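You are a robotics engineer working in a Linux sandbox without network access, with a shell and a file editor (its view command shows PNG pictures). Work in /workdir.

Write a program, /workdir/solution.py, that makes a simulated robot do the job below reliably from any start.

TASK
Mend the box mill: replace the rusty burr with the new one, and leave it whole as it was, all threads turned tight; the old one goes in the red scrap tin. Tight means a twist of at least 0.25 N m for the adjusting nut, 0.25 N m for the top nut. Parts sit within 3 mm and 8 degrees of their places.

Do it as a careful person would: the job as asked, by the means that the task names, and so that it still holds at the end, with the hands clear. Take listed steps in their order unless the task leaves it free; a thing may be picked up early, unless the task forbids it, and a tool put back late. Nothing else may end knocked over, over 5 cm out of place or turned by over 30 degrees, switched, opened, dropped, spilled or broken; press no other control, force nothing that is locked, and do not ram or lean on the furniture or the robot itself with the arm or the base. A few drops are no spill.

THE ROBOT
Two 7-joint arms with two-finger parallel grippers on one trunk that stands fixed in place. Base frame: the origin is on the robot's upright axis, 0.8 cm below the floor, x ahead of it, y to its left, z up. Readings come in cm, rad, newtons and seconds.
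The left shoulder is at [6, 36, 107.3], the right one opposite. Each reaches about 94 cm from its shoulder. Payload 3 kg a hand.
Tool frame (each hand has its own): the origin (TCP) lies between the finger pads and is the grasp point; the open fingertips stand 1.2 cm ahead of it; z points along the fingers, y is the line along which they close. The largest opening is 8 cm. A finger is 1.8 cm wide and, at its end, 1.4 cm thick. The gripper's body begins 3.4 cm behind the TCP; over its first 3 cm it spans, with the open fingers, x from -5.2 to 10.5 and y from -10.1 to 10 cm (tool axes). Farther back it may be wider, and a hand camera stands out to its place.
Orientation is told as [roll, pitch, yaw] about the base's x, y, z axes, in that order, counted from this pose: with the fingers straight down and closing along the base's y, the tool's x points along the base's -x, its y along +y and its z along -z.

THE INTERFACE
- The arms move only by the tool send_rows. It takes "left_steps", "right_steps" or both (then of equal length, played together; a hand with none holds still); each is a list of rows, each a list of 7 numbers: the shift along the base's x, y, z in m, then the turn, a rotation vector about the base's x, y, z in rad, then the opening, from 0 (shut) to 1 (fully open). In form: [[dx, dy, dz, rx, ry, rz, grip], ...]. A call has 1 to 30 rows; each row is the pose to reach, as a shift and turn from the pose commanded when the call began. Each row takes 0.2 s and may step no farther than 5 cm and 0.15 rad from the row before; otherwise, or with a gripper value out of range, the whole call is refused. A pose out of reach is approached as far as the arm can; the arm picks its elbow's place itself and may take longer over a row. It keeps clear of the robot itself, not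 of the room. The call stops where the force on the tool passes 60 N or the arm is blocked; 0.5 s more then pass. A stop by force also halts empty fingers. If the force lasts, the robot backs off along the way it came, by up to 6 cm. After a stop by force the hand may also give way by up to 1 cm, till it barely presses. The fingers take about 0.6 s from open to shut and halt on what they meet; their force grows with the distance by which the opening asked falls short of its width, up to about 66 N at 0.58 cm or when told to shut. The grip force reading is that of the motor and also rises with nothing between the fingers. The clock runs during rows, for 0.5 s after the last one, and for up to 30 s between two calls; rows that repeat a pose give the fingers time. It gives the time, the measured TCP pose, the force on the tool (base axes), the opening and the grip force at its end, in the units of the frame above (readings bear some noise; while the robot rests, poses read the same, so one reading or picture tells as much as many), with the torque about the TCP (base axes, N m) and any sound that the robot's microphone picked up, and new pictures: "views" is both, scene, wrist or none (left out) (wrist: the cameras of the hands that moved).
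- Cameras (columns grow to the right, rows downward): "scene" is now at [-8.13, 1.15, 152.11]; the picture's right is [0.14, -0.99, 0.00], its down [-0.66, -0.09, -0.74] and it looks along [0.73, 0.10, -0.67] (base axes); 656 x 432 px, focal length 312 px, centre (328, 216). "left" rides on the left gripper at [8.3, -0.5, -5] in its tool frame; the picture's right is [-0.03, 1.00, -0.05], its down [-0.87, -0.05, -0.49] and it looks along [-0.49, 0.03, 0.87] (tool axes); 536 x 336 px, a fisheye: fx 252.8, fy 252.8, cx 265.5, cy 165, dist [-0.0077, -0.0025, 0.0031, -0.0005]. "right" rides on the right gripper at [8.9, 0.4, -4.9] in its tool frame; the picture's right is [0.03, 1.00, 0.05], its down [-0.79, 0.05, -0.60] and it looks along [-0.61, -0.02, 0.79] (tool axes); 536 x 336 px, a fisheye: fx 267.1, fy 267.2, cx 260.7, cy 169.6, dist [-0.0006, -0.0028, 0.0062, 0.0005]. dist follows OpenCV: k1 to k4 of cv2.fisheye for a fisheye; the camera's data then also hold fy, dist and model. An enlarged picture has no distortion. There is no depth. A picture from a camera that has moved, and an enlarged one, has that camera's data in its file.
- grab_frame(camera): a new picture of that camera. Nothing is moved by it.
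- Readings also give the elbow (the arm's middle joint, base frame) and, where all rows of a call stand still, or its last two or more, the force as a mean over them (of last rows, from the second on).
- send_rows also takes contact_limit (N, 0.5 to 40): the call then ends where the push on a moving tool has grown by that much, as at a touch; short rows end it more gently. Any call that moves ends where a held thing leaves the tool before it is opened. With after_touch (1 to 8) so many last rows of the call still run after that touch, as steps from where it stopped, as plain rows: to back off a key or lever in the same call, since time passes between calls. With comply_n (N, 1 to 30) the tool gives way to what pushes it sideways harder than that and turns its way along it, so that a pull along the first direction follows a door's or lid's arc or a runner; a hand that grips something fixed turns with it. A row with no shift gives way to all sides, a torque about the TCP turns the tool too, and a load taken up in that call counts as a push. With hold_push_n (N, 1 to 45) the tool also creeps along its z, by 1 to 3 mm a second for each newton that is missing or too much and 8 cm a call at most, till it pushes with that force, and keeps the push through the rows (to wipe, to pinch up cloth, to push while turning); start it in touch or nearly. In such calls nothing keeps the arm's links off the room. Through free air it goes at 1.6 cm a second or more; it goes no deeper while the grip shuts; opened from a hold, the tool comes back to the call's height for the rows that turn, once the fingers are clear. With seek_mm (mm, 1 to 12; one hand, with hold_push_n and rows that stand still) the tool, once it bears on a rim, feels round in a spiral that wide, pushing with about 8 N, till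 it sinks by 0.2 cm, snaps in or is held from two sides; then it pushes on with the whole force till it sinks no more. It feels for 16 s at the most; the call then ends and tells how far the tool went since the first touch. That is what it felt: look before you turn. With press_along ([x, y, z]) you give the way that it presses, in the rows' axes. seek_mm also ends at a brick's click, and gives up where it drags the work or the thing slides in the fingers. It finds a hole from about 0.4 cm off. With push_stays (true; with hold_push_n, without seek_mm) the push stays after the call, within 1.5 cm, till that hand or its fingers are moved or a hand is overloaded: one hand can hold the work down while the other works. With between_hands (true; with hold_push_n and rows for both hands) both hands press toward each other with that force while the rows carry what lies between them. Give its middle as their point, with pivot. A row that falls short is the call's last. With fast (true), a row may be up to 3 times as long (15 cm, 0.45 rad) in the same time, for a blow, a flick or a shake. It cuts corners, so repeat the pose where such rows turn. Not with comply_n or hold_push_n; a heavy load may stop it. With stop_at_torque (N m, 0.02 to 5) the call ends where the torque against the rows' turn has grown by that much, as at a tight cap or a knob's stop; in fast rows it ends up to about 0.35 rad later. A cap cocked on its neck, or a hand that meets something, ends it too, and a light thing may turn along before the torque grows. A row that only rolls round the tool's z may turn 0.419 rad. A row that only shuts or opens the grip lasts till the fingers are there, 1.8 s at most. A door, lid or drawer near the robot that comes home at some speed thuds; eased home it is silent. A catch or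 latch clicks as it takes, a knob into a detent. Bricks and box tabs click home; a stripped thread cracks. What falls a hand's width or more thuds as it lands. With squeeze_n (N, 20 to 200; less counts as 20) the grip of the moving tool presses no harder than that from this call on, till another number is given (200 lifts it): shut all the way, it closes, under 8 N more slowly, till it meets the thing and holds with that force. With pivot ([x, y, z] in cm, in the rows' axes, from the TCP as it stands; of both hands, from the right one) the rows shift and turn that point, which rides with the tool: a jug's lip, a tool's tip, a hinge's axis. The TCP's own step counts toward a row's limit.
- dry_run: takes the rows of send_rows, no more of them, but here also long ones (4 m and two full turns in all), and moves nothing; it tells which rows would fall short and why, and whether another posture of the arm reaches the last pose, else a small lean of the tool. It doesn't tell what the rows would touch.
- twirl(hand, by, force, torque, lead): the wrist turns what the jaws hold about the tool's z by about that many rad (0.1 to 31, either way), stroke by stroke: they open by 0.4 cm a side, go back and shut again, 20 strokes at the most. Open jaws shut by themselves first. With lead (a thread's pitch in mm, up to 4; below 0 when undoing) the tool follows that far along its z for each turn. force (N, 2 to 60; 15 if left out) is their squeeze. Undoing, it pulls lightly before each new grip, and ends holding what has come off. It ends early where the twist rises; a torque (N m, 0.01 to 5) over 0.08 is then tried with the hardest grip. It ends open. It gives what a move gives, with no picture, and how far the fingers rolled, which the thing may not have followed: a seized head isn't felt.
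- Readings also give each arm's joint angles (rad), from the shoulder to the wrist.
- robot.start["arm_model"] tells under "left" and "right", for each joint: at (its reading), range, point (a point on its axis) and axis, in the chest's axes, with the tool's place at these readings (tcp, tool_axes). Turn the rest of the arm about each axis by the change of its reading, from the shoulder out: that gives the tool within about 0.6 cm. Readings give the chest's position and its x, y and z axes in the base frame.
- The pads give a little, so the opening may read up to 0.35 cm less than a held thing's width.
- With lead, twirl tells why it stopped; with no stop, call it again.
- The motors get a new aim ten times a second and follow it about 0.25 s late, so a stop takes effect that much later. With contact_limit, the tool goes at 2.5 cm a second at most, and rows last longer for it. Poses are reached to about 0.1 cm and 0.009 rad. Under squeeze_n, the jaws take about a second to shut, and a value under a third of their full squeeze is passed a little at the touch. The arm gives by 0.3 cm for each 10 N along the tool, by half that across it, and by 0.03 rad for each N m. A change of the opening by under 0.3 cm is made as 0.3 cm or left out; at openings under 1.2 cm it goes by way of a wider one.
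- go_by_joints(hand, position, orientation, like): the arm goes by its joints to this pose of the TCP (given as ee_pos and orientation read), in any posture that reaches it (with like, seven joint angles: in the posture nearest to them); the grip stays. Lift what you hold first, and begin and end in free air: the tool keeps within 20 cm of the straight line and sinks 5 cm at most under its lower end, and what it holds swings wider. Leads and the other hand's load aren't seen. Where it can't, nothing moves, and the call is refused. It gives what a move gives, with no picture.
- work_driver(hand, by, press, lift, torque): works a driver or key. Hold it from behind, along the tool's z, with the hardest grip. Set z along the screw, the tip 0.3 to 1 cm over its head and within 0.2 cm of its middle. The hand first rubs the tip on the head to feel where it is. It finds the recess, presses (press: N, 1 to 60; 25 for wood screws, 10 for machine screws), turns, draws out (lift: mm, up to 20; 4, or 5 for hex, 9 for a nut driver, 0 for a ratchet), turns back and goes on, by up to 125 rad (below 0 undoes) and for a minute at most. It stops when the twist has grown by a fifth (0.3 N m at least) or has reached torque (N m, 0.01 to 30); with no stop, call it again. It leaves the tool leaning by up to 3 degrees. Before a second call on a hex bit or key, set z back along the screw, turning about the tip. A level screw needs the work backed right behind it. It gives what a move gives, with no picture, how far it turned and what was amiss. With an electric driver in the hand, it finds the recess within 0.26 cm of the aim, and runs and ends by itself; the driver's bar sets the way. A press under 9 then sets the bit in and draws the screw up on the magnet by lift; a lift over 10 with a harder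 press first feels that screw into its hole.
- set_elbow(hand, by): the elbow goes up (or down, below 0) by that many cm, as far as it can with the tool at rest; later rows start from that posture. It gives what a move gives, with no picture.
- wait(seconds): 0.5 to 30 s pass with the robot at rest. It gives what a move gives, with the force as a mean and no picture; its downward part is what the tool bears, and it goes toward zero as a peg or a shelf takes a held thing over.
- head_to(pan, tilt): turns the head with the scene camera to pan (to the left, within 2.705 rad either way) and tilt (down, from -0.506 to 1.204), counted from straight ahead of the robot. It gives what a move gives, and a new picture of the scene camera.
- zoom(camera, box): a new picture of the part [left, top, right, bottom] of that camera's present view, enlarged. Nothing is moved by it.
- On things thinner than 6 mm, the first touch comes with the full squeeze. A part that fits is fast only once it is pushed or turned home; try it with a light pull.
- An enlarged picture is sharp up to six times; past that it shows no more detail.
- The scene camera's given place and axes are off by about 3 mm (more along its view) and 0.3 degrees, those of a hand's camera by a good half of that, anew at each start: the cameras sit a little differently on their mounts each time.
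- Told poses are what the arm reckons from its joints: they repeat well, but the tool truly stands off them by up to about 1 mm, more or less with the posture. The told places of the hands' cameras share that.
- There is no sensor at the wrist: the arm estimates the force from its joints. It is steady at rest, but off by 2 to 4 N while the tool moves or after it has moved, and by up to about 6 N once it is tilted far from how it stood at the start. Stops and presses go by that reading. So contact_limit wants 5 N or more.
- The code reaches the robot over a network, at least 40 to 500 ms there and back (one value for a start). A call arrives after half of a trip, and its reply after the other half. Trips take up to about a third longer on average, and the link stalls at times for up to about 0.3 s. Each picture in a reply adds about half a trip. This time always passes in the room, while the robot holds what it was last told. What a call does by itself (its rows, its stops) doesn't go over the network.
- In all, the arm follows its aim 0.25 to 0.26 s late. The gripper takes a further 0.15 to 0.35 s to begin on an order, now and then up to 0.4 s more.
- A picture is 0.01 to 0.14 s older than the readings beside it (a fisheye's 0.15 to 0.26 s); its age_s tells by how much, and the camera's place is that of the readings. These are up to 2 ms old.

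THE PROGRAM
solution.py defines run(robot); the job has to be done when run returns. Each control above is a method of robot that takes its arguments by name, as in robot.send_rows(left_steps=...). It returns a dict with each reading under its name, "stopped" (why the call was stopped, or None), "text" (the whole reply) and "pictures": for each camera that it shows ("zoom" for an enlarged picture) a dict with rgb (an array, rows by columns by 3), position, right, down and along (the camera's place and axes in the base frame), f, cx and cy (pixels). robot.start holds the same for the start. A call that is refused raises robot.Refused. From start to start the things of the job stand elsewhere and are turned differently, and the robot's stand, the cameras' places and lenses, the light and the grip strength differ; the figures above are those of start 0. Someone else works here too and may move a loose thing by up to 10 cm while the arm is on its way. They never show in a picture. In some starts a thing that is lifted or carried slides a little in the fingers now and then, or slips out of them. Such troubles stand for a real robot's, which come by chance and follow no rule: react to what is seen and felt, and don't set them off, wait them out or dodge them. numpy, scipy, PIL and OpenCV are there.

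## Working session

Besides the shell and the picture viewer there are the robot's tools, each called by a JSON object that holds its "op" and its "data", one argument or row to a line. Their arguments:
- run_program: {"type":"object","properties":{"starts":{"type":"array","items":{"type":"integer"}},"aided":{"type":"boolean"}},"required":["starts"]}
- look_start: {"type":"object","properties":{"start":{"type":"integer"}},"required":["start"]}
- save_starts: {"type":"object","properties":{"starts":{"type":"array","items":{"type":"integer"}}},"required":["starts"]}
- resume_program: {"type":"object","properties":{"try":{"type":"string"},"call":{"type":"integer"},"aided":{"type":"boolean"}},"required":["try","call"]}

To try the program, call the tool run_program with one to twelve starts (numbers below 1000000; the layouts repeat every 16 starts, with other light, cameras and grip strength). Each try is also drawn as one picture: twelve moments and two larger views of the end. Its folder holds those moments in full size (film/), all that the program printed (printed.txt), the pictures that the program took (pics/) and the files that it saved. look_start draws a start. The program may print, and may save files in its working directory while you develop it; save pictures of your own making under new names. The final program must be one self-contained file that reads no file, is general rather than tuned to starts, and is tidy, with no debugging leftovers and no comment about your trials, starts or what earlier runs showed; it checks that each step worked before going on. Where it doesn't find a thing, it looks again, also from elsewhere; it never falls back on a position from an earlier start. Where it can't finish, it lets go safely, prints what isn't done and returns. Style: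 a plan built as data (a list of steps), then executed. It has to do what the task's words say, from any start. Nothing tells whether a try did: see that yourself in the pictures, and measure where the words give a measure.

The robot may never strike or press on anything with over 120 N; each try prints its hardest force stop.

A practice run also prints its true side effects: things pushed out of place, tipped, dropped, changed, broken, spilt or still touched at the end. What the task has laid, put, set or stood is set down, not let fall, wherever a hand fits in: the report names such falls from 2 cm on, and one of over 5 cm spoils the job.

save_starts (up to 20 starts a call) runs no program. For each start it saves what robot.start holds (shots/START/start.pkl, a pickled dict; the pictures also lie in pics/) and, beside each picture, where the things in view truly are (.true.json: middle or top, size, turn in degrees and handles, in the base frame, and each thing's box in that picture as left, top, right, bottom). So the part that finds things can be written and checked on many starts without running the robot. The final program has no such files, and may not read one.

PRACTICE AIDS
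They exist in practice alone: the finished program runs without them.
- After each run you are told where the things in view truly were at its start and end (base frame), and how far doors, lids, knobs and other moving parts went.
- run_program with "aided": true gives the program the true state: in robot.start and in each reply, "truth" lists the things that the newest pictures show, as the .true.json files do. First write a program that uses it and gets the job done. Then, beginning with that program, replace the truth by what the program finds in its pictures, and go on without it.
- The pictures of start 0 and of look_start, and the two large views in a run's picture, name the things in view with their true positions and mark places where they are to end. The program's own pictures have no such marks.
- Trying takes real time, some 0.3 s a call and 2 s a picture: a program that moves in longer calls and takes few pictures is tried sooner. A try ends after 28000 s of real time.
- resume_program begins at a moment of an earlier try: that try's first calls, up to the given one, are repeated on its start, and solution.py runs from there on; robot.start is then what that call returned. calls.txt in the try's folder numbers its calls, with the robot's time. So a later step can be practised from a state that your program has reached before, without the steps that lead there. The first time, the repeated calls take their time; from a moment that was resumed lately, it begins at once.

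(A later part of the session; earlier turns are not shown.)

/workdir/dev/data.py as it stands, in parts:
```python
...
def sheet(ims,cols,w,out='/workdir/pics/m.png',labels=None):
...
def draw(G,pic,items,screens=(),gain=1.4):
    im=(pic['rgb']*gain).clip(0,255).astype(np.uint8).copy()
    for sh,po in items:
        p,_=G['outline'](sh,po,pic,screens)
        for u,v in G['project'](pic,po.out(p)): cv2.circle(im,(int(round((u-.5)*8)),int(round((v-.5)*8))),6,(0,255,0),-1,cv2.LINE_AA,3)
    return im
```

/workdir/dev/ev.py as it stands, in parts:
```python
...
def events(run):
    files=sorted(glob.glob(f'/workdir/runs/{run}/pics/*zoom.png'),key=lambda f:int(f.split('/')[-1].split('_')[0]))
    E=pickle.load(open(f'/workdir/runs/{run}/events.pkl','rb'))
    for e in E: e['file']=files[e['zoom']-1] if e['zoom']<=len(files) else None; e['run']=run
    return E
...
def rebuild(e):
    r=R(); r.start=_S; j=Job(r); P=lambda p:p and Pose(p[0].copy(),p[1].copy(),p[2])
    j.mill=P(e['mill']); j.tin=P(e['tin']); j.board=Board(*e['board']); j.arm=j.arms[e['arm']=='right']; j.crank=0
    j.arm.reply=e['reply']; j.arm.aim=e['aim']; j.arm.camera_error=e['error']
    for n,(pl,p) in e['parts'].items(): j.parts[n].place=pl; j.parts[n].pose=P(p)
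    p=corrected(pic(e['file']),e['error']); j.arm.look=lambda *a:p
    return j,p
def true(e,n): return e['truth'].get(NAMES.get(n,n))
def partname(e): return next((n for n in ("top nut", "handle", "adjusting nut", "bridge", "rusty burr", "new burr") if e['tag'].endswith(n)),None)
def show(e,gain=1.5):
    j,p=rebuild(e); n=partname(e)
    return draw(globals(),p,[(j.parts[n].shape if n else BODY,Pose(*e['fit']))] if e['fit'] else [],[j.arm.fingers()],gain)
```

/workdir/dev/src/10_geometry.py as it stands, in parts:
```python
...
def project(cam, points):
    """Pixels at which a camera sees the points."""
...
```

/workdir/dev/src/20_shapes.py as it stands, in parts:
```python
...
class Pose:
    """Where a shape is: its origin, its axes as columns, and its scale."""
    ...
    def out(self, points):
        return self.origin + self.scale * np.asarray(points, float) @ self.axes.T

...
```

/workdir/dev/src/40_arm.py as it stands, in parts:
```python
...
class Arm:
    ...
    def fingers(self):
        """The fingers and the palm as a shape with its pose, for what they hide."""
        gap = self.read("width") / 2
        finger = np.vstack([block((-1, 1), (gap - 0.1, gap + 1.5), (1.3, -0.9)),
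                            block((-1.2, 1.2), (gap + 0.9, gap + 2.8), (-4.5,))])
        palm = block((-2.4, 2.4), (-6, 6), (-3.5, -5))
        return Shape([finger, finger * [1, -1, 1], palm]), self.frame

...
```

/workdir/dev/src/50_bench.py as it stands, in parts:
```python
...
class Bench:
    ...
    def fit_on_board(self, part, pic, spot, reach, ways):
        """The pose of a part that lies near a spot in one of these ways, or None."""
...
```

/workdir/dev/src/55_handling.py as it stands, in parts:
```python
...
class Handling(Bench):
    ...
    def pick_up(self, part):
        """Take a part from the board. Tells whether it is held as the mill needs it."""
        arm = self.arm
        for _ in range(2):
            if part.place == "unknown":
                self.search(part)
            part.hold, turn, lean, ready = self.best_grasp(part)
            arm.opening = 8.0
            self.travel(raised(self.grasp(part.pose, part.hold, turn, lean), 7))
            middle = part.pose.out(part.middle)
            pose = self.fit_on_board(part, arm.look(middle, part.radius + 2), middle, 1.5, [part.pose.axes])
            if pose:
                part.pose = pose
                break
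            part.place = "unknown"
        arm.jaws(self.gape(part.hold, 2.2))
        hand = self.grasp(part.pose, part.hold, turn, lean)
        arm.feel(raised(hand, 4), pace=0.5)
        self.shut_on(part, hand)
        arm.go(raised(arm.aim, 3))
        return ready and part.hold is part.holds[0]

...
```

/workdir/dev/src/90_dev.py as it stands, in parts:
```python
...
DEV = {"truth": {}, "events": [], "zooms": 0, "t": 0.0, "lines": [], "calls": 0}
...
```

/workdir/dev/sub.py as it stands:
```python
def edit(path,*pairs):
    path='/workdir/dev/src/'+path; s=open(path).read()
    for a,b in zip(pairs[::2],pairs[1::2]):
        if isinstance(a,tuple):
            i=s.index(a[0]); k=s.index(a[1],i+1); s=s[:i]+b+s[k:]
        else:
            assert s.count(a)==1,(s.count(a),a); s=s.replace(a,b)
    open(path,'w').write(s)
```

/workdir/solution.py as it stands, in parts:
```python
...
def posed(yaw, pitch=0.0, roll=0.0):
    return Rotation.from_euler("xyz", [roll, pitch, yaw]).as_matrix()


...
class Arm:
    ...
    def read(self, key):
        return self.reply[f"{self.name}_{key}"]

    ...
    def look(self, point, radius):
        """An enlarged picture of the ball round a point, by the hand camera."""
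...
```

```bash
cd /workdir && sed -n 1,14p runs/022_start7/log.txt | cut -c1-190; grep -v '^    ' runs/022_start7/log.txt | grep -v "] mill" | cut -c1-170 | sed -n 4,40p; grep -c "contact_limit': 9} STOP" runs/022_start7/log.txt
```

```text
[79 t168 z0] == off | 
    80 t172.0 n17 p[61.68, 29.36, 97.45] d[0.03 0.08 0.  ] o[0.0, 0.0, -1.34] F[-0.8, 0.3, 0.7] Tz0.06 w8.0 q7 -1.573 e[ 18  23 135] {} 
[81 t172 z1] mill sup 0.67 yaw -77.9 tilt 0.0 err [ 0.02  0.01 -0.07] true yaw -77.0 tilt 0 | 0.83
[81 t172 z1] on mill handle sup 0.39 yaw -74.4 tilt 4.5 err [ 0.06 -0.04  0.03] true yaw -75.0 tilt 8 | 
[81 t172 z1] on mill handle sup 0.54 yaw -74.9 tilt 6.7 err [ 0.04 -0.11 -0.15] true yaw -75.0 tilt 8 | 
    82 t174.8 n3 p[62.45, 26.2, 97.41] d[-0.   -0.01 -0.04] o[0.0, 0.117, -1.305] F[0.2, 0.2, 0.8] Tz0.01 w2.48 q7 -1.442 e[ 18  20 133] {} 
    83 t178.7 n17 p[62.4, 26.27, 90.78] d[-0.05  0.06 -0.07] o[0.0, 0.117, -1.305] F[0.3, 1.0, -0.1] Tz0.19 w2.48 q7 -1.497 e[ 20  18 130] {'contact_limit': 7} 
    84 t180.1 n2 p[62.41, 26.27, 90.78] d[-0.04  0.06 -0.07] o[0.0, 0.117, -1.305] F[0.2, 1.0, -0.2] Tz0.18 w1.12 q7 -1.497 e[ 20  18 130] {'squeeze_n': 200} 
    85 t181.5 n4 p[62.35, 26.36, 91.34] d[-0.04  0.03 -0.04] o[-0.002, -0.002, -1.309] F[0.9, -0.9, -0.6] Tz0.06 w1.12 q7 -1.578 e[ 20  20 132] {'contact_limit': 9} 
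    86 t182.6 n9 p[62.36, 26.36, 91.75] d[-0.03  0.03 -2.99] o[0.0, 0.0, -1.309] F[0.3, -0.6, -0.6] Tz0.0 w1.12 q7 -1.573 e[ 20  20 132] {'contact_limit': 9} STOP stopped in row 3 (left hand
    87 t183.7 n8 p[62.35, 26.36, 91.8] d[-0.04  0.03 -2.94] o[0.0, 0.0, -1.309] F[0.1, -0.3, -1.3] Tz0.22 w1.12 q7 -1.573 e[ 20  20 132] {'contact_limit': 9} STOP stopped in row 3 (left hand
    88 t186.7 n12 p[62.39, 26.39, 92.03] d[-0.01 -0.03 -0.08] o[-0.002, -0.002, -1.309] F[-0.8, -2.8, -1.4] Tz0.14 w1.12 q7 -1.571 e[ 20  20 132] {} 
    89 t188.7 n7 p[62.35, 26.42, 94.73] d[-0.04  0.09 -0.01] o[0.0, 0.0, -1.309] F[-0.5, 0.6, -0.3] Tz0.14 w1.12 q7 -1.539 e[ 19  21 133] {'contact_limit': 9} 
[90 t189 z2] stands | 0.78
[90 t189 z2] stands | 0.78
[95 t205 z2] set down handle true [58.0, 42.2, 78.8] [76.7, 80.8] tilt 1 | -0.09
[97 t208 z2] == on | 
[97 t208 z2] grasp handle true [58.0, 42.2, 78.7] [76.7, 80.7] tilt 0 | 4.51 [3.05 0.   1.15 0.72] 0.0 0.0 True
[100 t216 z3] on board handle sup 0.52 yaw -63.9 tilt 0.2 err [-0.06  0.22  0.03] true yaw -64.0 tilt 0 | 0.09 [0.52]
[102 t221 z4] spots | [ 0.42 58.07 42.57] [ 0.37 51.82 59.12] [ 0.38 42.14 27.67] [ 0.37 51.74 59.23]
[104 t236 z5] on board handle sup 0.53 yaw -64.3 tilt 0.0 err [-0.1   0.36  0.02] true yaw -64.0 tilt 0 | 0.17 [0.41 0.42 0.53 0.53]
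[104 t236 z5] grasp handle true [58.0, 42.2, 78.7] [76.7, 80.7] tilt 0 | 4.81 [3.05 0.   1.15 0.72] 0.0 0.0 True
[107 t250 z6] on board handle sup 0.61 yaw -63.7 tilt 0.0 err [0.03 0.06 0.02] true yaw -64.0 tilt 0 | 0.09 [0.61]
[116 t264 z8] in hand handle sup 0.29 yaw -78.2 tilt 5.6 err [-0.06  0.1   0.09] true yaw -78.0 tilt 0 | [-0.47 -0.02  0.23] 0.24 0.1
[119 t269 z8] entry handle true [62.4, 25.4, 94.4] [92.4, 96.4] tilt 0 | 0.71
[124 t274 z10] in hand handle sup 0.35 yaw -78.2 tilt 8.2 err [-0.1   0.24 -0.18] true yaw -78.0 tilt 0 | [-0.41 -0.02  0.64] 0.05 0.14
[127 t279 z10] entry handle true [62.4, 25.4, 94.4] [92.3, 96.4] tilt 0 | 0.7
[129 t286 z10] rest handle true [62.3, 25.7, 91.9] [89.8, 93.9] tilt 1 | -0.0
[131 t288 z10] == off | 
[133 t290 z11] on mill handle sup 0.36 yaw -77.1 tilt 0.4 err [0.05 0.13 0.4 ] true yaw -78.0 tilt 8 | 
[133 t290 z11] on mill handle sup 0.52 yaw -77.8 tilt 7.1 err [ 0.06 -0.07 -0.16] true yaw -78.0 tilt 8 | 
[142 t307 z12] stands | 0.81
[147 t323 z12] set down handle true [58.0, 42.2, 78.8] [76.7, 80.8] tilt 0 | -0.14
[149 t326 z12] == on | 
[149 t326 z12] grasp handle true [58.0, 42.2, 78.7] [76.7, 80.7] tilt 0 | 4.53 [3.05 0.   1.15 0.72] 0.0 0.0 True
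[152 t334 z13] on board handle sup 0.63 yaw -64.0 tilt 0.5 err [0.03 0.07 0.06] true yaw -64.0 tilt 0 | 0.06 [0.63]
[154 t339 z14] spots | [ 0.41 58.05 42.42] [ 0.36 51.94 59.12] [ 0.39 41.97 28.18] [ 0.39 51.74 59.05]
[156 t355 z15] on board handle sup 0.63 yaw -63.3 tilt 0.0 err [0.04 0.01 0.02] true yaw -64.0 tilt 0 | 0.17 [0.38 0.52 0.63 0.45]
[156 t355 z15] grasp handle true [58.0, 42.2, 78.7] [76.7, 80.7] tilt 0 | 4.36 [3.05 0.   1.15 0.72] 0.0 0.0 True
[159 t369 z16] on board handle sup 0.65 yaw -64.1 tilt 0.0 err [0.03 0.03 0.02] true yaw -64.0 tilt 0 | 0.08 [0.65]
[168 t384 z18] in hand handle sup 0.45 yaw -77.7 tilt 2.5 err [-0.   -0.04 -0.03] true yaw -78.0 tilt 1 | [-0.14 -0.03  0.15] 0.03 0.05
[170 t388 z18] entry handle true [62.3, 25.7, 93.7] [91.7, 95.7] tilt 1 | 0.02
[173 t393 z18] rest handle true [62.3, 25.7, 91.9] [89.8, 93.9] tilt 1 | -0.01
[175 t395 z18] == off | 
[177 t397 z19] on mill handle sup 0.32 yaw -84.3 tilt 3.4 err [-0.09 -0.05  0.14] true yaw -84.0 tilt 8 | 
[177 t397 z19] on mill handle sup 0.53 yaw -83.6 tilt 7.5 err [-0.02 -0.15 -0.2 ] true yaw -84.0 tilt 8 | 
[186 t413 z20] stands | 0.76
[191 t430 z20] set down handle true [56.5, 42.0, 78.8] [76.8, 80.8] tilt 0 | -0.15
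[193 t433 z20] == on | 
[193 t433 z20] grasp handle true [56.5, 42.0, 78.7] [76.7, 80.7] tilt 0 | 4.82 [3.05 0.   1.15 0.72] 0.0 0.0 True
[196 t440 z21] on board handle sup 0.54 yaw -64.0 tilt 0.1 err [-0.02 -0.01  0.02] true yaw -64.0 tilt 0 | 0.09 [0.54]
6
```

```bash
cd /workdir/dev && python3 - <<'E'
from ev import *
E=[e for e in events('022_start7') if e['tag'].startswith(('on board','in hand'))][:6]
sheet([show(e) for e in E],3,520,labels=[e['tag'] for e in E])
E
```

```text
(no output)
```

View /workdir/pics/m.png

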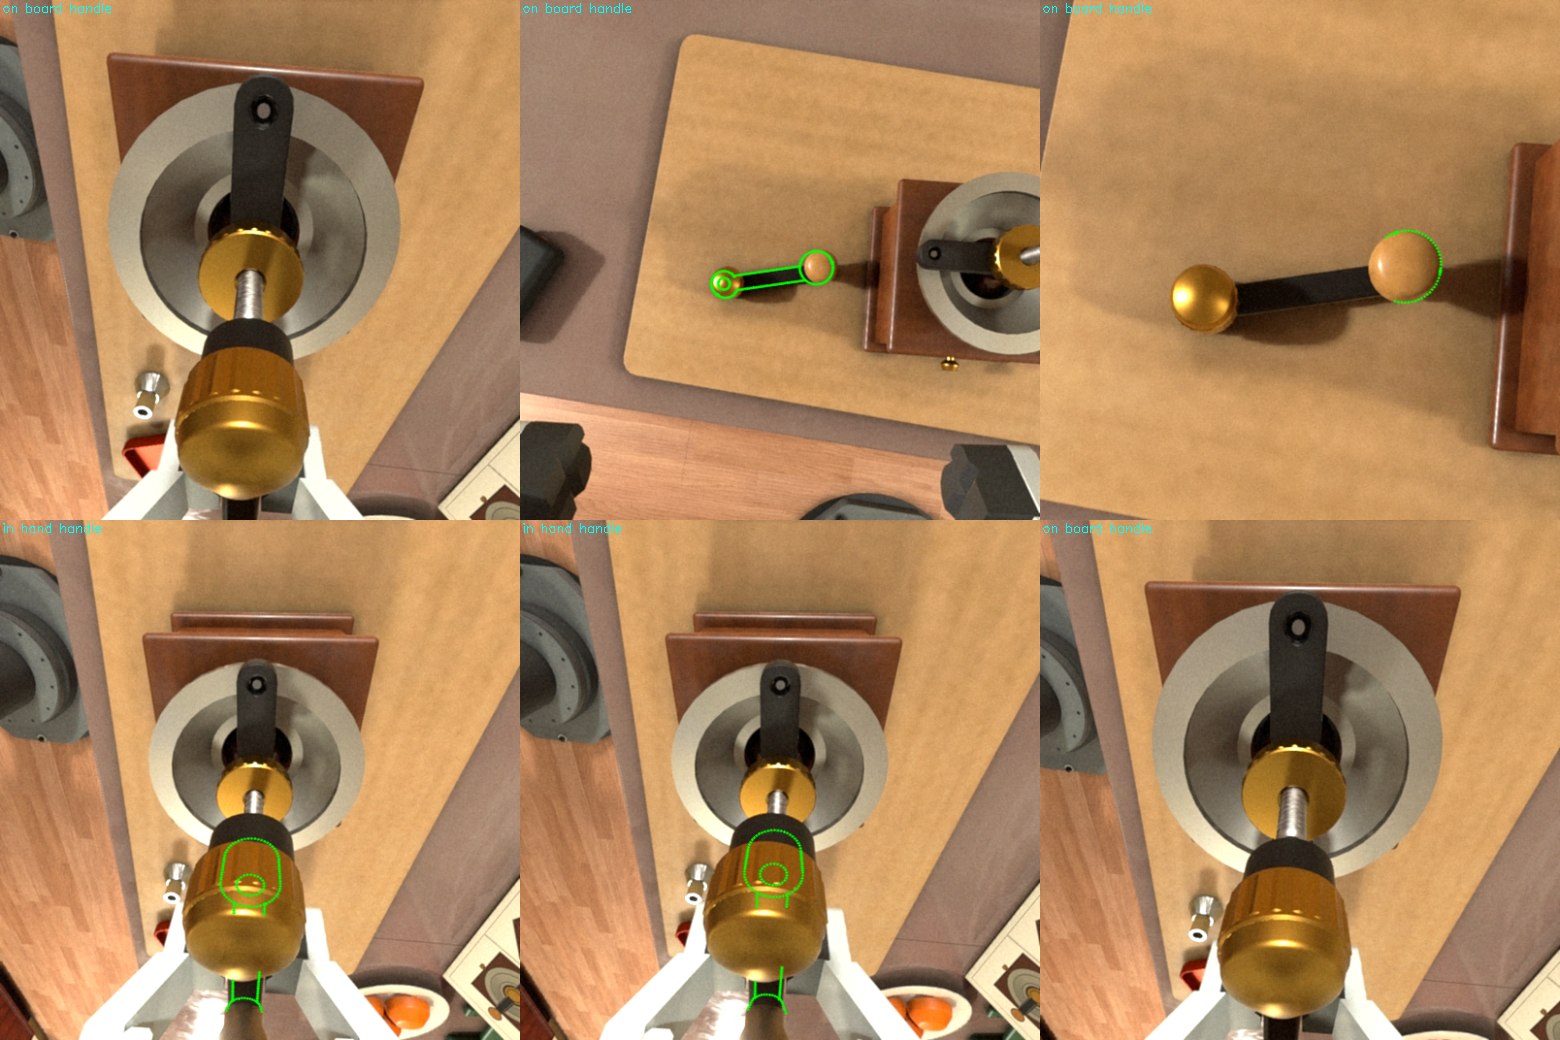

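```bash
cd /workdir/dev; time python3 t_near.py 2>&1 | cut -c1-200; cat src/*.py > ../solution.py
```

```text
adjusting nut 12 upright: median [0.79 0.06 1.   0.54 0.76 1.  ] min [0.68 0.02 0.86 0.45 0.48 0.84] max [0.9  0.12 1.   0.72 1.26 1.  ]
    False 01613 64 [0.76 0.12 0.98 0.72 0.58 1.  ]
    True 02112 42 [0.15 1.6  0.   0.45 0.81 0.  ]
    True 02112 43 [0.15 1.19 0.   0.33 2.03 0.  ]
    True 02112 44 [0.09 1.71 0.   0.22 2.43 0.  ]
bridge 8 upright: median [0.55 0.11 1.  ] min [0.29 0.04 0.95] max [0.83 0.2  1.  ]
    False 0161 53 [0.33 0.16 1.  ]
    False 0163 59 [0.29 0.2  0.99]
    False 02115 49 [0.34 0.11 0.95]
handle 7 upright: median [0.69 0.07 0.72] min [0.36 0.03 0.67] max [0.81 0.25 1.  ]
    False 0166 77 [0.36 0.25 0.67]
new burr 85 upright: median [0.77 0.06 0.66 0.43 0.57 0.36] min [0.06 0.   0.   0.18 0.05 0.  ] max [0.87 2.25 0.93 0.67 2.08 0.79]
    False 02112 67 [0.08 2.12 0.   0.43 1.9  0.  ]
    False 02112 68 [0.06 1.98 0.   0.18 2.08 0.02]
    False 02112 69 [0.12 2.25 0.   0.43 1.94 0.  ]
    False 02112 71 [0.08 1.06 0.   0.63 1.34 0.  ]
    False 02115 62 [0.38 1.07 0.   0.54 1.33 0.01]
    False 02115 65 [0.32 1.25 0.   0.39 1.28 0.  ]
    False 02115 68 [0.3  1.36 0.   0.45 1.68 0.  ]
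    False 02115 71 [0.34 1.32 0.   0.55 1.55 0.  ]
    True 02117 64 [0.47 0.75 0.22 0.63 0.03 0.43]
    True 02117 65 [0.37 0.3  0.39 0.53 1.05 0.17]
    True 02117 66 [0.44 0.35 0.45 0.61 0.08 0.34]
    False 0212 61 [0.69 0.05 0.7  0.67 0.47 0.46]
    True 0212 87 [0.24 0.67 0.81 0.51 0.04 0.73]
    True 0212 88 [0.28 0.63 0.65 0.5  1.72 0.12]
    True 0212 89 [0.32 1.06 0.78 0.64 0.06 0.8 ]
    True 0217 55 [0.34 0.75 0.77 0.66 0.08 0.87]
    True 0217 56 [0.38 0.46 0.77 0.57 0.03 0.89]
    True 0217 57 [0.33 0.55 0.77 0.65 0.03 0.72]
    True 0219 63 [0.4  0.96 0.5  0.73 0.09 0.63]
    True 0219 64 [0.34 0.48 0.61 0.68 0.14 0.67]
    True 0219 65 [0.26 1.05 0.39 0.63 0.11 0.39]
    True 02117 57 [0.36 0.75 0.93 0.75 0.03 0.99]
    True 02117 58 [0.36 0.71 0.96 0.75 0.04 1.  ]
    True 02117 59 [0.43 0.37 0.96 0.75 0.06 1.  ]
top nut 8 upright: median [0.78 0.1  1.   0.66 0.55 0.97] min [0.66 0.06 1.   0.62 0.19 0.88] max [0.88 0.16 1.   0.74 0.66 1.  ]
    False 01611 95 [0.71 0.06 1.   0.68 0.59 1.  ]
    False 01613 92 [0.69 0.16 1.   0.67 0.44 0.92]
    False 0163 102 [0.66 0.11 1.   0.62 0.66 1.  ]
    True 02112 17 [0.68 0.08 1.   0.81 0.09 1.  ]
    True 02112 18 [0.74 0.21 1.   0.91 0.03 1.  ]
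    True 02112 19 [0.67 0.04 1.   0.68 0.11 1.  ]
    True 02115 17 [0.55 0.04 1.   0.75 0.05 1.  ]
    True 02115 18 [0.55 0.08 1.   0.84 0.06 0.97]
    True 02115 19 [0.53 0.17 1.   0.71 0.09 1.  ]
    True 02117 17 [0.7  0.16 0.82 0.67 0.12 0.86]
    True 02117 18 [0.52 0.12 1.   0.64 0.27 0.88]
    True 02117 19 [0.53 0.19 0.87 0.69 0.1  0.82]
    True 0215 17 [0.45 0.15 1.   0.77 0.1  1.  ]
    True 0215 18 [0.48 0.33 0.88 0.8  0.12 0.95]
    True 0215 19 [0.65 0.29 1.   0.81 0.1  1.  ]
real	0m42.871s
user	1m17.938s
sys	0m3.423s
```

```bash
cd /workdir/dev && python3 - <<'E'
from ev import *
ims=[];L=[]
for run,k in (('016_start1',53),('016_start3',59),('016_start6',77)):
    e=events(run)[k]; n=partname(e); t=true(e,n); j,p=rebuild(e); DEV['job']=j; DEV['truth']=e['truth']; part=j.parts[n]
    j.fit_on_board(part,p,part.pose.out(part.middle),1.5,[part.pose.axes]); print(DEV['lines'][-1], j.mill.scale, t['size'], j.board.middle[2], t['foot_top_z'])
    im=draw(globals(),p,[(part.shape,Pose(*DEV['events'][-1]['fit']))],[j.arm.fingers()],1.6)
    px=project(p,part.pose.out(part.corners)); lo=(px.min(0)-40).clip(0).astype(int); hi=(px.max(0)+40).astype(int)
    ims.append(im[lo[1]:hi[1],lo[0]:hi[0]])
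sheet(ims,3,520)
E
grep -h "on board \(bridge\|handle\)" ../runs/016*/log.txt | cut -c1-150
```

```text
[0 t0 z0] on board bridge sup 0.70 yaw 121.5 tilt 0.2 err [ 0.01 -0.01  0.01] true yaw -58.0 tilt 0 | 1.0 [0.7] 1.0333791474975589 [11.2, 2.7, 0.9] 77.83949602587681 [77.8, 78.7]
[0 t0 z0] on board bridge sup 0.58 yaw -69.5 tilt 0.2 err [ 0.04 -0.06 -0.01] true yaw 111.0 tilt 0 | 0.98 [0.58] 1.027634871968362 [11.1, 2.7, 0.9] 76.4102703727005 [76.4, 77.3]
[0 t0 z0] on board handle sup 0.64 yaw -110.5 tilt 0.2 err [0.06 0.08 0.01] true yaw -110.0 tilt 0 | 0.73 [0.64] 1.0288437759119824 [9.8, 2.6, 4.1] 78.1498165615787 [78.1, 82.2]
[165 t436 z32] on board bridge sup 0.71 yaw 121.4 tilt 0.0 err [ 0. -0.  0.] true yaw -58.0 tilt 0 | 1.0
[235 t602 z42] on board handle sup 0.69 yaw 76.0 tilt 0.0 err [0.07 0.05 0.01] true yaw 76.0 tilt 0 | 0.69
[186 t533 z33] on board bridge sup 0.60 yaw -88.2 tilt 0.0 err [ 0.04 -0.01 -0.02] true yaw -88.0 tilt 0 | 1.0
[261 t749 z43] on board handle sup 0.68 yaw 100.5 tilt 0.0 err [-0.01 -0.04 -0.05] true yaw 101.0 tilt 0 | 0.72
[170 t433 z32] on board bridge sup 0.82 yaw -114.8 tilt 0.0 err [-0.04  0.14 -0.05] true yaw -115.0 tilt 0 | 1.0
[252 t634 z42] on board handle sup 0.72 yaw -89.6 tilt 0.0 err [-0.16  0.02 -0.1 ] true yaw -90.0 tilt 0 | 0.75
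[196 t594 z35] on board bridge sup 0.58 yaw -69.6 tilt 0.0 err [ 0.04 -0.04 -0.03] true yaw 111.0 tilt 0 | 0.98
[277 t828 z45] on board handle sup 0.68 yaw 65.2 tilt 0.0 err [-0.03  0.01 -0.03] true yaw 65.0 tilt 0 | 0.68
[170 t472 z32] on board bridge sup 0.56 yaw -81.9 tilt 0.0 err [-0.1   0.04  0.01] true yaw -82.0 tilt 0 | 1.0
[299 t803 z49] on board handle sup 0.75 yaw -39.2 tilt 0.0 err [-0.06 -0.02  0.04] true yaw -39.0 tilt 0 | 0.95
[163 t442 z32] on board bridge sup 0.62 yaw -137.5 tilt 0.0 err [-0.03 -0.04  0.01] true yaw -137.0 tilt 0 | 0.99
[241 t646 z42] on board handle sup 0.66 yaw -110.5 tilt 0.0 err [0.06 0.08 0.01] true yaw -110.0 tilt 0 | 0.74
[164 t428 z32] on board bridge sup 0.82 yaw 122.2 tilt 0.0 err [-0.02  0.03  0.04] true yaw -57.0 tilt 0 | 0.99
```

View /workdir/pics/m.png

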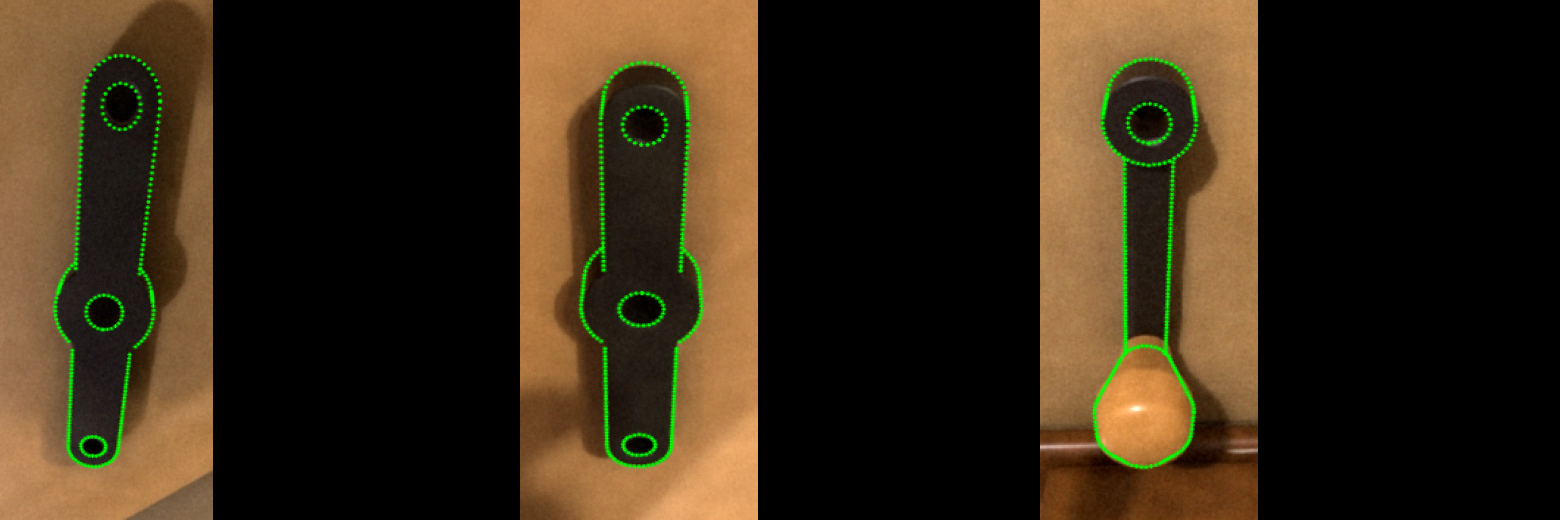

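```bash
cd /workdir/dev && python3 - <<'E'
from sub import edit
edit('55_handling.py','''            pose = self.fit_on_board(part, arm.look(middle, part.radius + 2), middle, 1.5, [part.pose.axes])
''','''            ways = [posed(yaw) @ part.pose.axes for yaw in ([0] if part.round else [0, -0.06, 0.06])]
            pose = self.fit_on_board(part, arm.look(middle, part.radius + 2), middle, 1.5, ways)
''')
E
cat src/*.py > ../solution.py; python3 -c "exec(open('../solution.py').read())"
```

```text
(no output)
```

{"op": "run_program", "data": {
  "starts": [0,2,4,7,8,10],
  "aided": true
}}

```text
start 0: the program ran to its end; ended at 595 s after 255 calls; force stops 0; side effects: none; picture: runs/024_start0/film.png
truly, at the start (base frame, cm): wooden box mill middle [62.5, 16.7, 86.3], turned -73.0 degrees; new burr middle [59.4, 5.3, 79.8], turned 20.0 degrees; mill bridge middle [63.0, 16.9, 90.5], turned -73.0 degrees; box mill handle middle [64.2, 12.9, 93.8], turned -73.0 degrees; adjusting nut middle [63.0, 16.9, 91.5], turned -73.0 degrees; top nut middle [63.0, 16.9, 94.8], turned 178.0 degrees; rusty burr middle [63.0, 16.9, 88.1], turned -73.0 degrees; red scrap tin top [65.9, -10.7, 78.4], turned 123.0 degrees; measure button middle [47.8, 52.8, 79.8], slid to -0.0 (shut 0.0, open 0.3); laser measure middle [49.3, 54.0, 78.2], turned 38.0 degrees; red scrap tin middle [65.9, -10.7, 78.8], turned 33.0 degrees
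truly, at the end (base frame, cm): wooden box mill middle [62.5, 16.8, 86.3], turned -73.0 degrees; new burr middle [63.0, 16.9, 88.1], turned -88.0 degrees; mill bridge middle [70.7, 1.3, 78.5], turned -69.0 degrees; box mill handle middle [58.4, 31.6, 80.1], turned -75.0 degrees; adjusting nut middle [62.3, 40.9, 78.5], turned 171.0 degrees; top nut middle [65.0, 35.4, 79.1], turned -69.0 degrees; rusty burr middle [65.9, -10.7, 80.2], turned -96.0 degrees; red scrap tin top [65.9, -10.8, 78.4], turned 123.0 degrees; measure button middle [47.8, 52.8, 79.8], slid to -0.0 (shut 0.0, open 0.3); laser measure middle [49.3, 54.0, 78.2], turned 38.0 degrees
truly, parts that move: measure button slides from 0 (shut) to 3 (open) mm: -0 at the start, -0 to -0 on the way, -0 at the end; wire bail turns from 0 (shut) to 115 (open) degrees: 0 at the start, 0 to 0 on the way, 0 at the end
put the rusty burr in the scrap tin: the part slipped out of the fingers
put in the new burr: the left arm did not get where it was sent
put in the new burr: the hand met something on its way down
put in the new burr: the left arm did not get where it was sent
put in the new burr: the left arm did not get where it was sent
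put on the bridge: the left arm did not get where it was sent
put on the bridge: the left arm did not get where it was sent
put on the bridge: the left arm did not get where it was sent
put on the bridge: the left arm did not get where it was sent
put on the bridge: the left arm did not get where it was sent
put on the bridge: the left arm did not get where it was sent
put on the bridge: the left arm did not get where it was sent
Not done: put on the bridge; put on the adjusting nut; tighten the adjusting nut; put on the handle; point the handle as it was; put on the top nut; tighten the top nut; see that the mill stands as it did; see that the rusty burr is still in the tin; let go and take the hand away
t 594 calls 255 zooms 30 real 1160 cpu 29

start 2: the program ran to its end; ended at 805 s after 332 calls; force stops 0; side effects: none; picture: runs/024_start2/film.png
truly, at the start (base frame, cm): wooden box mill middle [73.1, 6.7, 84.1], turned -71.0 degrees; new burr middle [58.2, 3.6, 78.0], turned 92.0 degrees; mill bridge middle [73.5, 6.8, 87.9], turned -71.0 degrees; box mill handle middle [74.7, 3.3, 91.3], turned -71.0 degrees; adjusting nut middle [73.5, 6.8, 88.9], turned -71.0 degrees; top nut middle [73.5, 6.8, 91.7], turned 25.0 degrees; rusty burr middle [73.5, 6.8, 85.7], turned -71.0 degrees; red scrap tin top [65.1, -13.9, 76.7], turned -67.0 degrees; red scrap tin middle [65.1, -13.9, 77.1], turned -157.0 degrees
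truly, at the end (base frame, cm): wooden box mill middle [73.3, 6.4, 84.1], turned -71.0 degrees; new burr middle [73.7, 6.5, 85.7], turned 98.0 degrees; mill bridge middle [73.7, 6.6, 87.9], turned -72.0 degrees; box mill handle middle [75.1, 3.2, 91.4], turned -68.0 degrees; adjusting nut middle [73.7, 6.6, 88.9], turned 30.0 degrees; top nut middle [73.7, 6.6, 91.6], turned -52.0 degrees; rusty burr middle [65.4, -14.0, 78.3], turned -77.0 degrees; red scrap tin top [65.3, -14.0, 76.7], turned -67.0 degrees
truly, parts that move: wire bail turns from 0 (shut) to 115 (open) degrees: 0 at the start, 0 to 0 on the way, 0 at the end; measure button slides from 0 (shut) to 3 (open) mm: -0 at the start, -0 to -0 on the way, -0 at the end
The adjusting nut took a twist of 0.58 N m.
The top nut took a twist of 0.57 N m.
The mill is mended.
t 805 calls 332 zooms 51 real 1580 cpu 34

start 4: the program ran to its end; ended at 1070 s after 462 calls; force stops 0; side effects: none; picture: runs/024_start4/film.png
truly, at the start (base frame, cm): wooden box mill middle [75.0, 10.6, 83.6], turned -84.0 degrees; new burr middle [61.5, -8.6, 77.9], turned 19.0 degrees; mill bridge middle [75.4, 10.6, 87.1], turned -84.0 degrees; box mill handle middle [75.7, 7.2, 90.3], turned -84.0 degrees; adjusting nut middle [75.4, 10.6, 88.0], turned -84.0 degrees; top nut middle [75.4, 10.6, 90.5], turned -84.0 degrees; rusty burr middle [75.4, 10.6, 85.1], turned -84.0 degrees; red scrap tin top [68.2, -18.1, 76.8], turned -4.0 degrees; red scrap tin middle [68.2, -18.1, 77.2], turned -94.0 degrees; measure button middle [70.7, 47.5, 78.1], slid to -0.0 (shut 0.0, open 0.3); mending board middle [78.0, 7.5, 75.8], turned -99.0 degrees; laser measure middle [72.4, 47.9, 76.5],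 turned 12.0 degrees
truly, at the end (base frame, cm): wooden box mill middle [74.9, 10.6, 83.6], turned -91.0 degrees; new burr middle [75.4, 10.6, 85.1], turned 26.0 degrees; mill bridge middle [75.4, 10.6, 87.1], turned -92.0 degrees; box mill handle middle [75.2, 7.2, 90.3], turned -93.0 degrees; adjusting nut middle [75.3, 10.6, 88.0], turned 24.0 degrees; top nut middle [75.3, 10.6, 90.5], turned -170.0 degrees; rusty burr middle [68.2, -18.2, 78.3], turned -99.0 degrees; red scrap tin top [68.2, -18.2, 76.8], turned -4.0 degrees
truly, parts that move: measure button slides from 0 (shut) to 3 (open) mm: -0 at the start, -0 to -0 on the way, -0 at the end
The adjusting nut took a twist of 0.35 N m.
The top nut took a twist of 0.36 N m.
The mill is mended.
t 1070 calls 462 zooms 62 real 2536 cpu 46

start 7: the program ran to its end; ended at 809 s after 354 calls; force stops 0; side effects: none; picture: runs/024_start7/film.png
truly, at the start (base frame, cm): wooden box mill middle [61.2, 29.1, 84.6], turned -77.0 degrees; new burr middle [57.7, 9.1, 78.4], turned 120.0 degrees; mill bridge middle [61.6, 29.2, 88.4], turned -77.0 degrees; box mill handle middle [62.5, 25.5, 91.7], turned -77.0 degrees; adjusting nut middle [61.6, 29.2, 89.4], turned -77.0 degrees; top nut middle [61.6, 29.2, 92.3], turned 10.0 degrees; rusty burr middle [61.6, 29.2, 86.2], turned -77.0 degrees; red scrap tin top [62.0, -1.5, 77.1], turned -148.0 degrees; red scrap tin middle [62.0, -1.5, 77.6], turned 122.0 degrees; orange half middle [89.3, -12.9, 78.1], turned 52.0 degrees; mending board middle [65.4, 23.6, 76.1], turned -82.0 degrees; measure button middle [49.4, 63.3, 78.4], slid to -0.0 (shut 0.0, open 0.3); laser measure middle [51.2, 62.8, 76.9], turned -16.0 degrees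; orange half middle [95.3, -10.6, 78.1], turned 51.0 degrees; fruit plate middle [93.0, -13.5, 76.6], turned 51.0 degrees
truly, at the end (base frame, cm): wooden box mill middle [61.5, 29.3, 84.6], turned -77.0 degrees; new burr middle [61.9, 29.4, 86.2], turned 121.0 degrees; mill bridge middle [62.0, 29.4, 88.4], turned -77.0 degrees; box mill handle middle [62.8, 25.9, 91.9], turned -76.0 degrees; adjusting nut middle [61.9, 29.4, 89.4], turned -64.0 degrees; top nut middle [61.9, 29.4, 92.1], turned 163.0 degrees; rusty burr middle [62.1, -1.5, 78.8], turned -103.0 degrees; red scrap tin top [62.1, -1.5, 77.1], turned -148.0 degrees; measure button middle [49.4, 63.3, 78.4], slid to -0.0 (shut 0.0, open 0.3); laser measure middle [51.2, 62.8, 76.9], turned -16.0 degrees
truly, parts that move: measure button slides from 0 (shut) to 3 (open) mm: -0 at the start, -0 to -0 on the way, -0 at the end; wire bail turns from 0 (shut) to 115 (open) degrees: 0 at the start, 0 to 0 on the way, 0 at the end
The adjusting nut took a twist of 0.66 N m.
The top nut took a twist of 0.60 N m.
The mill is mended.
t 808 calls 354 zooms 54 real 1626 cpu 38

start 8: the program ran to its end; ended at 997 s after 460 calls; force stops 0; side effects: none; picture: runs/024_start8/film.png
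truly, at the start (base frame, cm): wooden box mill middle [68.0, -3.8, 84.5], turned -68.0 degrees; new burr middle [60.1, -17.1, 78.7], turned 64.0 degrees; mill bridge middle [68.4, -3.6, 88.0], turned -68.0 degrees; box mill handle middle [69.7, -6.9, 91.1], turned -68.0 degrees; adjusting nut middle [68.4, -3.6, 88.9], turned -68.0 degrees; top nut middle [68.4, -3.6, 91.6], turned 28.0 degrees; rusty burr middle [68.4, -3.6, 86.0], turned -68.0 degrees; red scrap tin top [67.3, -29.3, 77.6], turned 106.0 degrees; measure button middle [66.9, 32.4, 79.1], slid to -0.0 (shut 0.0, open 0.3); red scrap tin middle [67.3, -29.3, 78.0], turned 16.0 degrees; laser measure middle [68.7, 31.9, 77.5], turned -14.0 degrees; mending board middle [74.1, -7.7, 76.6], turned -96.0 degrees
truly, at the end (base frame, cm): wooden box mill middle [68.2, -3.6, 84.5], turned -70.0 degrees; new burr middle [68.5, -3.5, 86.0], turned 83.0 degrees; mill bridge middle [68.6, -3.4, 88.0], turned -71.0 degrees; box mill handle middle [69.8, -6.6, 91.3], turned -69.0 degrees; adjusting nut middle [68.6, -3.4, 88.9], turned 94.0 degrees; top nut middle [68.6, -3.4, 91.5], turned -16.0 degrees; rusty burr middle [67.5, -29.2, 79.1], turned -90.0 degrees; red scrap tin top [67.4, -29.3, 77.6], turned 106.0 degrees
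truly, parts that move: measure button slides from 0 (shut) to 3 (open) mm: -0 at the start, -0 to -0 on the way, -0 at the end
put on the adjusting nut: the fingers did not close on the adjusting nut
The adjusting nut took a twist of 0.56 N m.
The top nut took a twist of 0.34 N m.
The mill is mended.
t 997 calls 460 zooms 65 real 2204 cpu 48

start 10: the program ran to its end; ended at 843 s after 341 calls; force stops 0; side effects: none; picture: runs/024_start10/film.png
truly, at the start (base frame, cm): wooden box mill middle [58.0, 44.0, 85.4], turned -57.0 degrees; new burr middle [61.3, 32.7, 79.3], turned 135.0 degrees; mill bridge middle [58.4, 44.2, 89.3], turned -57.0 degrees; box mill handle middle [60.5, 41.0, 92.6], turned -57.0 degrees; adjusting nut middle [58.4, 44.2, 90.3], turned -57.0 degrees; top nut middle [58.4, 44.2, 93.2], turned -41.0 degrees; rusty burr middle [58.4, 44.2, 87.1], turned -57.0 degrees; red scrap tin top [67.1, 8.8, 78.0], turned 143.0 degrees; measure button middle [51.6, 74.2, 79.5], slid to -0.0 (shut 0.0, open 0.3); bottle stopper middle [76.9, 71.9, 108.8], turned 55.0 degrees; wire bail middle [76.9, 71.9, 108.2], turned to 0.0 degrees (shut 0.0, open 115.0); red scrap tin middle [67.1, 8.8, 78.4], turned 53.0 degrees; laser measure middle [53.5, 73.8, 77.9], turned -11.0 degrees; mending board middle [62.6, 34.5, 77.0], turned -76.0 degrees
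truly, at the end (base frame, cm): wooden box mill middle [58.0, 44.0, 85.4], turned -57.0 degrees; new burr middle [58.4, 44.2, 87.1], turned 50.0 degrees; mill bridge middle [58.4, 44.2, 89.3], turned -58.0 degrees; box mill handle middle [60.5, 41.2, 92.8], turned -55.0 degrees; adjusting nut middle [58.4, 44.2, 90.3], turned 39.0 degrees; top nut middle [58.4, 44.2, 93.0], turned -26.0 degrees; rusty burr middle [67.1, 8.8, 79.6], turned -89.0 degrees; red scrap tin top [67.1, 8.8, 78.0], turned 143.0 degrees; measure button middle [51.6, 74.2, 79.5], slid to -0.0 (shut 0.0, open 0.3)
truly, parts that move: measure button slides from 0 (shut) to 3 (open) mm: -0 at the start, -0 to -0 on the way, -0 at the end; wire bail turns from 0 (shut) to 115 (open) degrees: 0 at the start, 0 to 0 on the way, 0 at the end
The adjusting nut took a twist of 0.56 N m.
The top nut took a twist of 0.64 N m.
The mill is mended.
t 843 calls 341 zooms 52 real 1999 cpu 36
```

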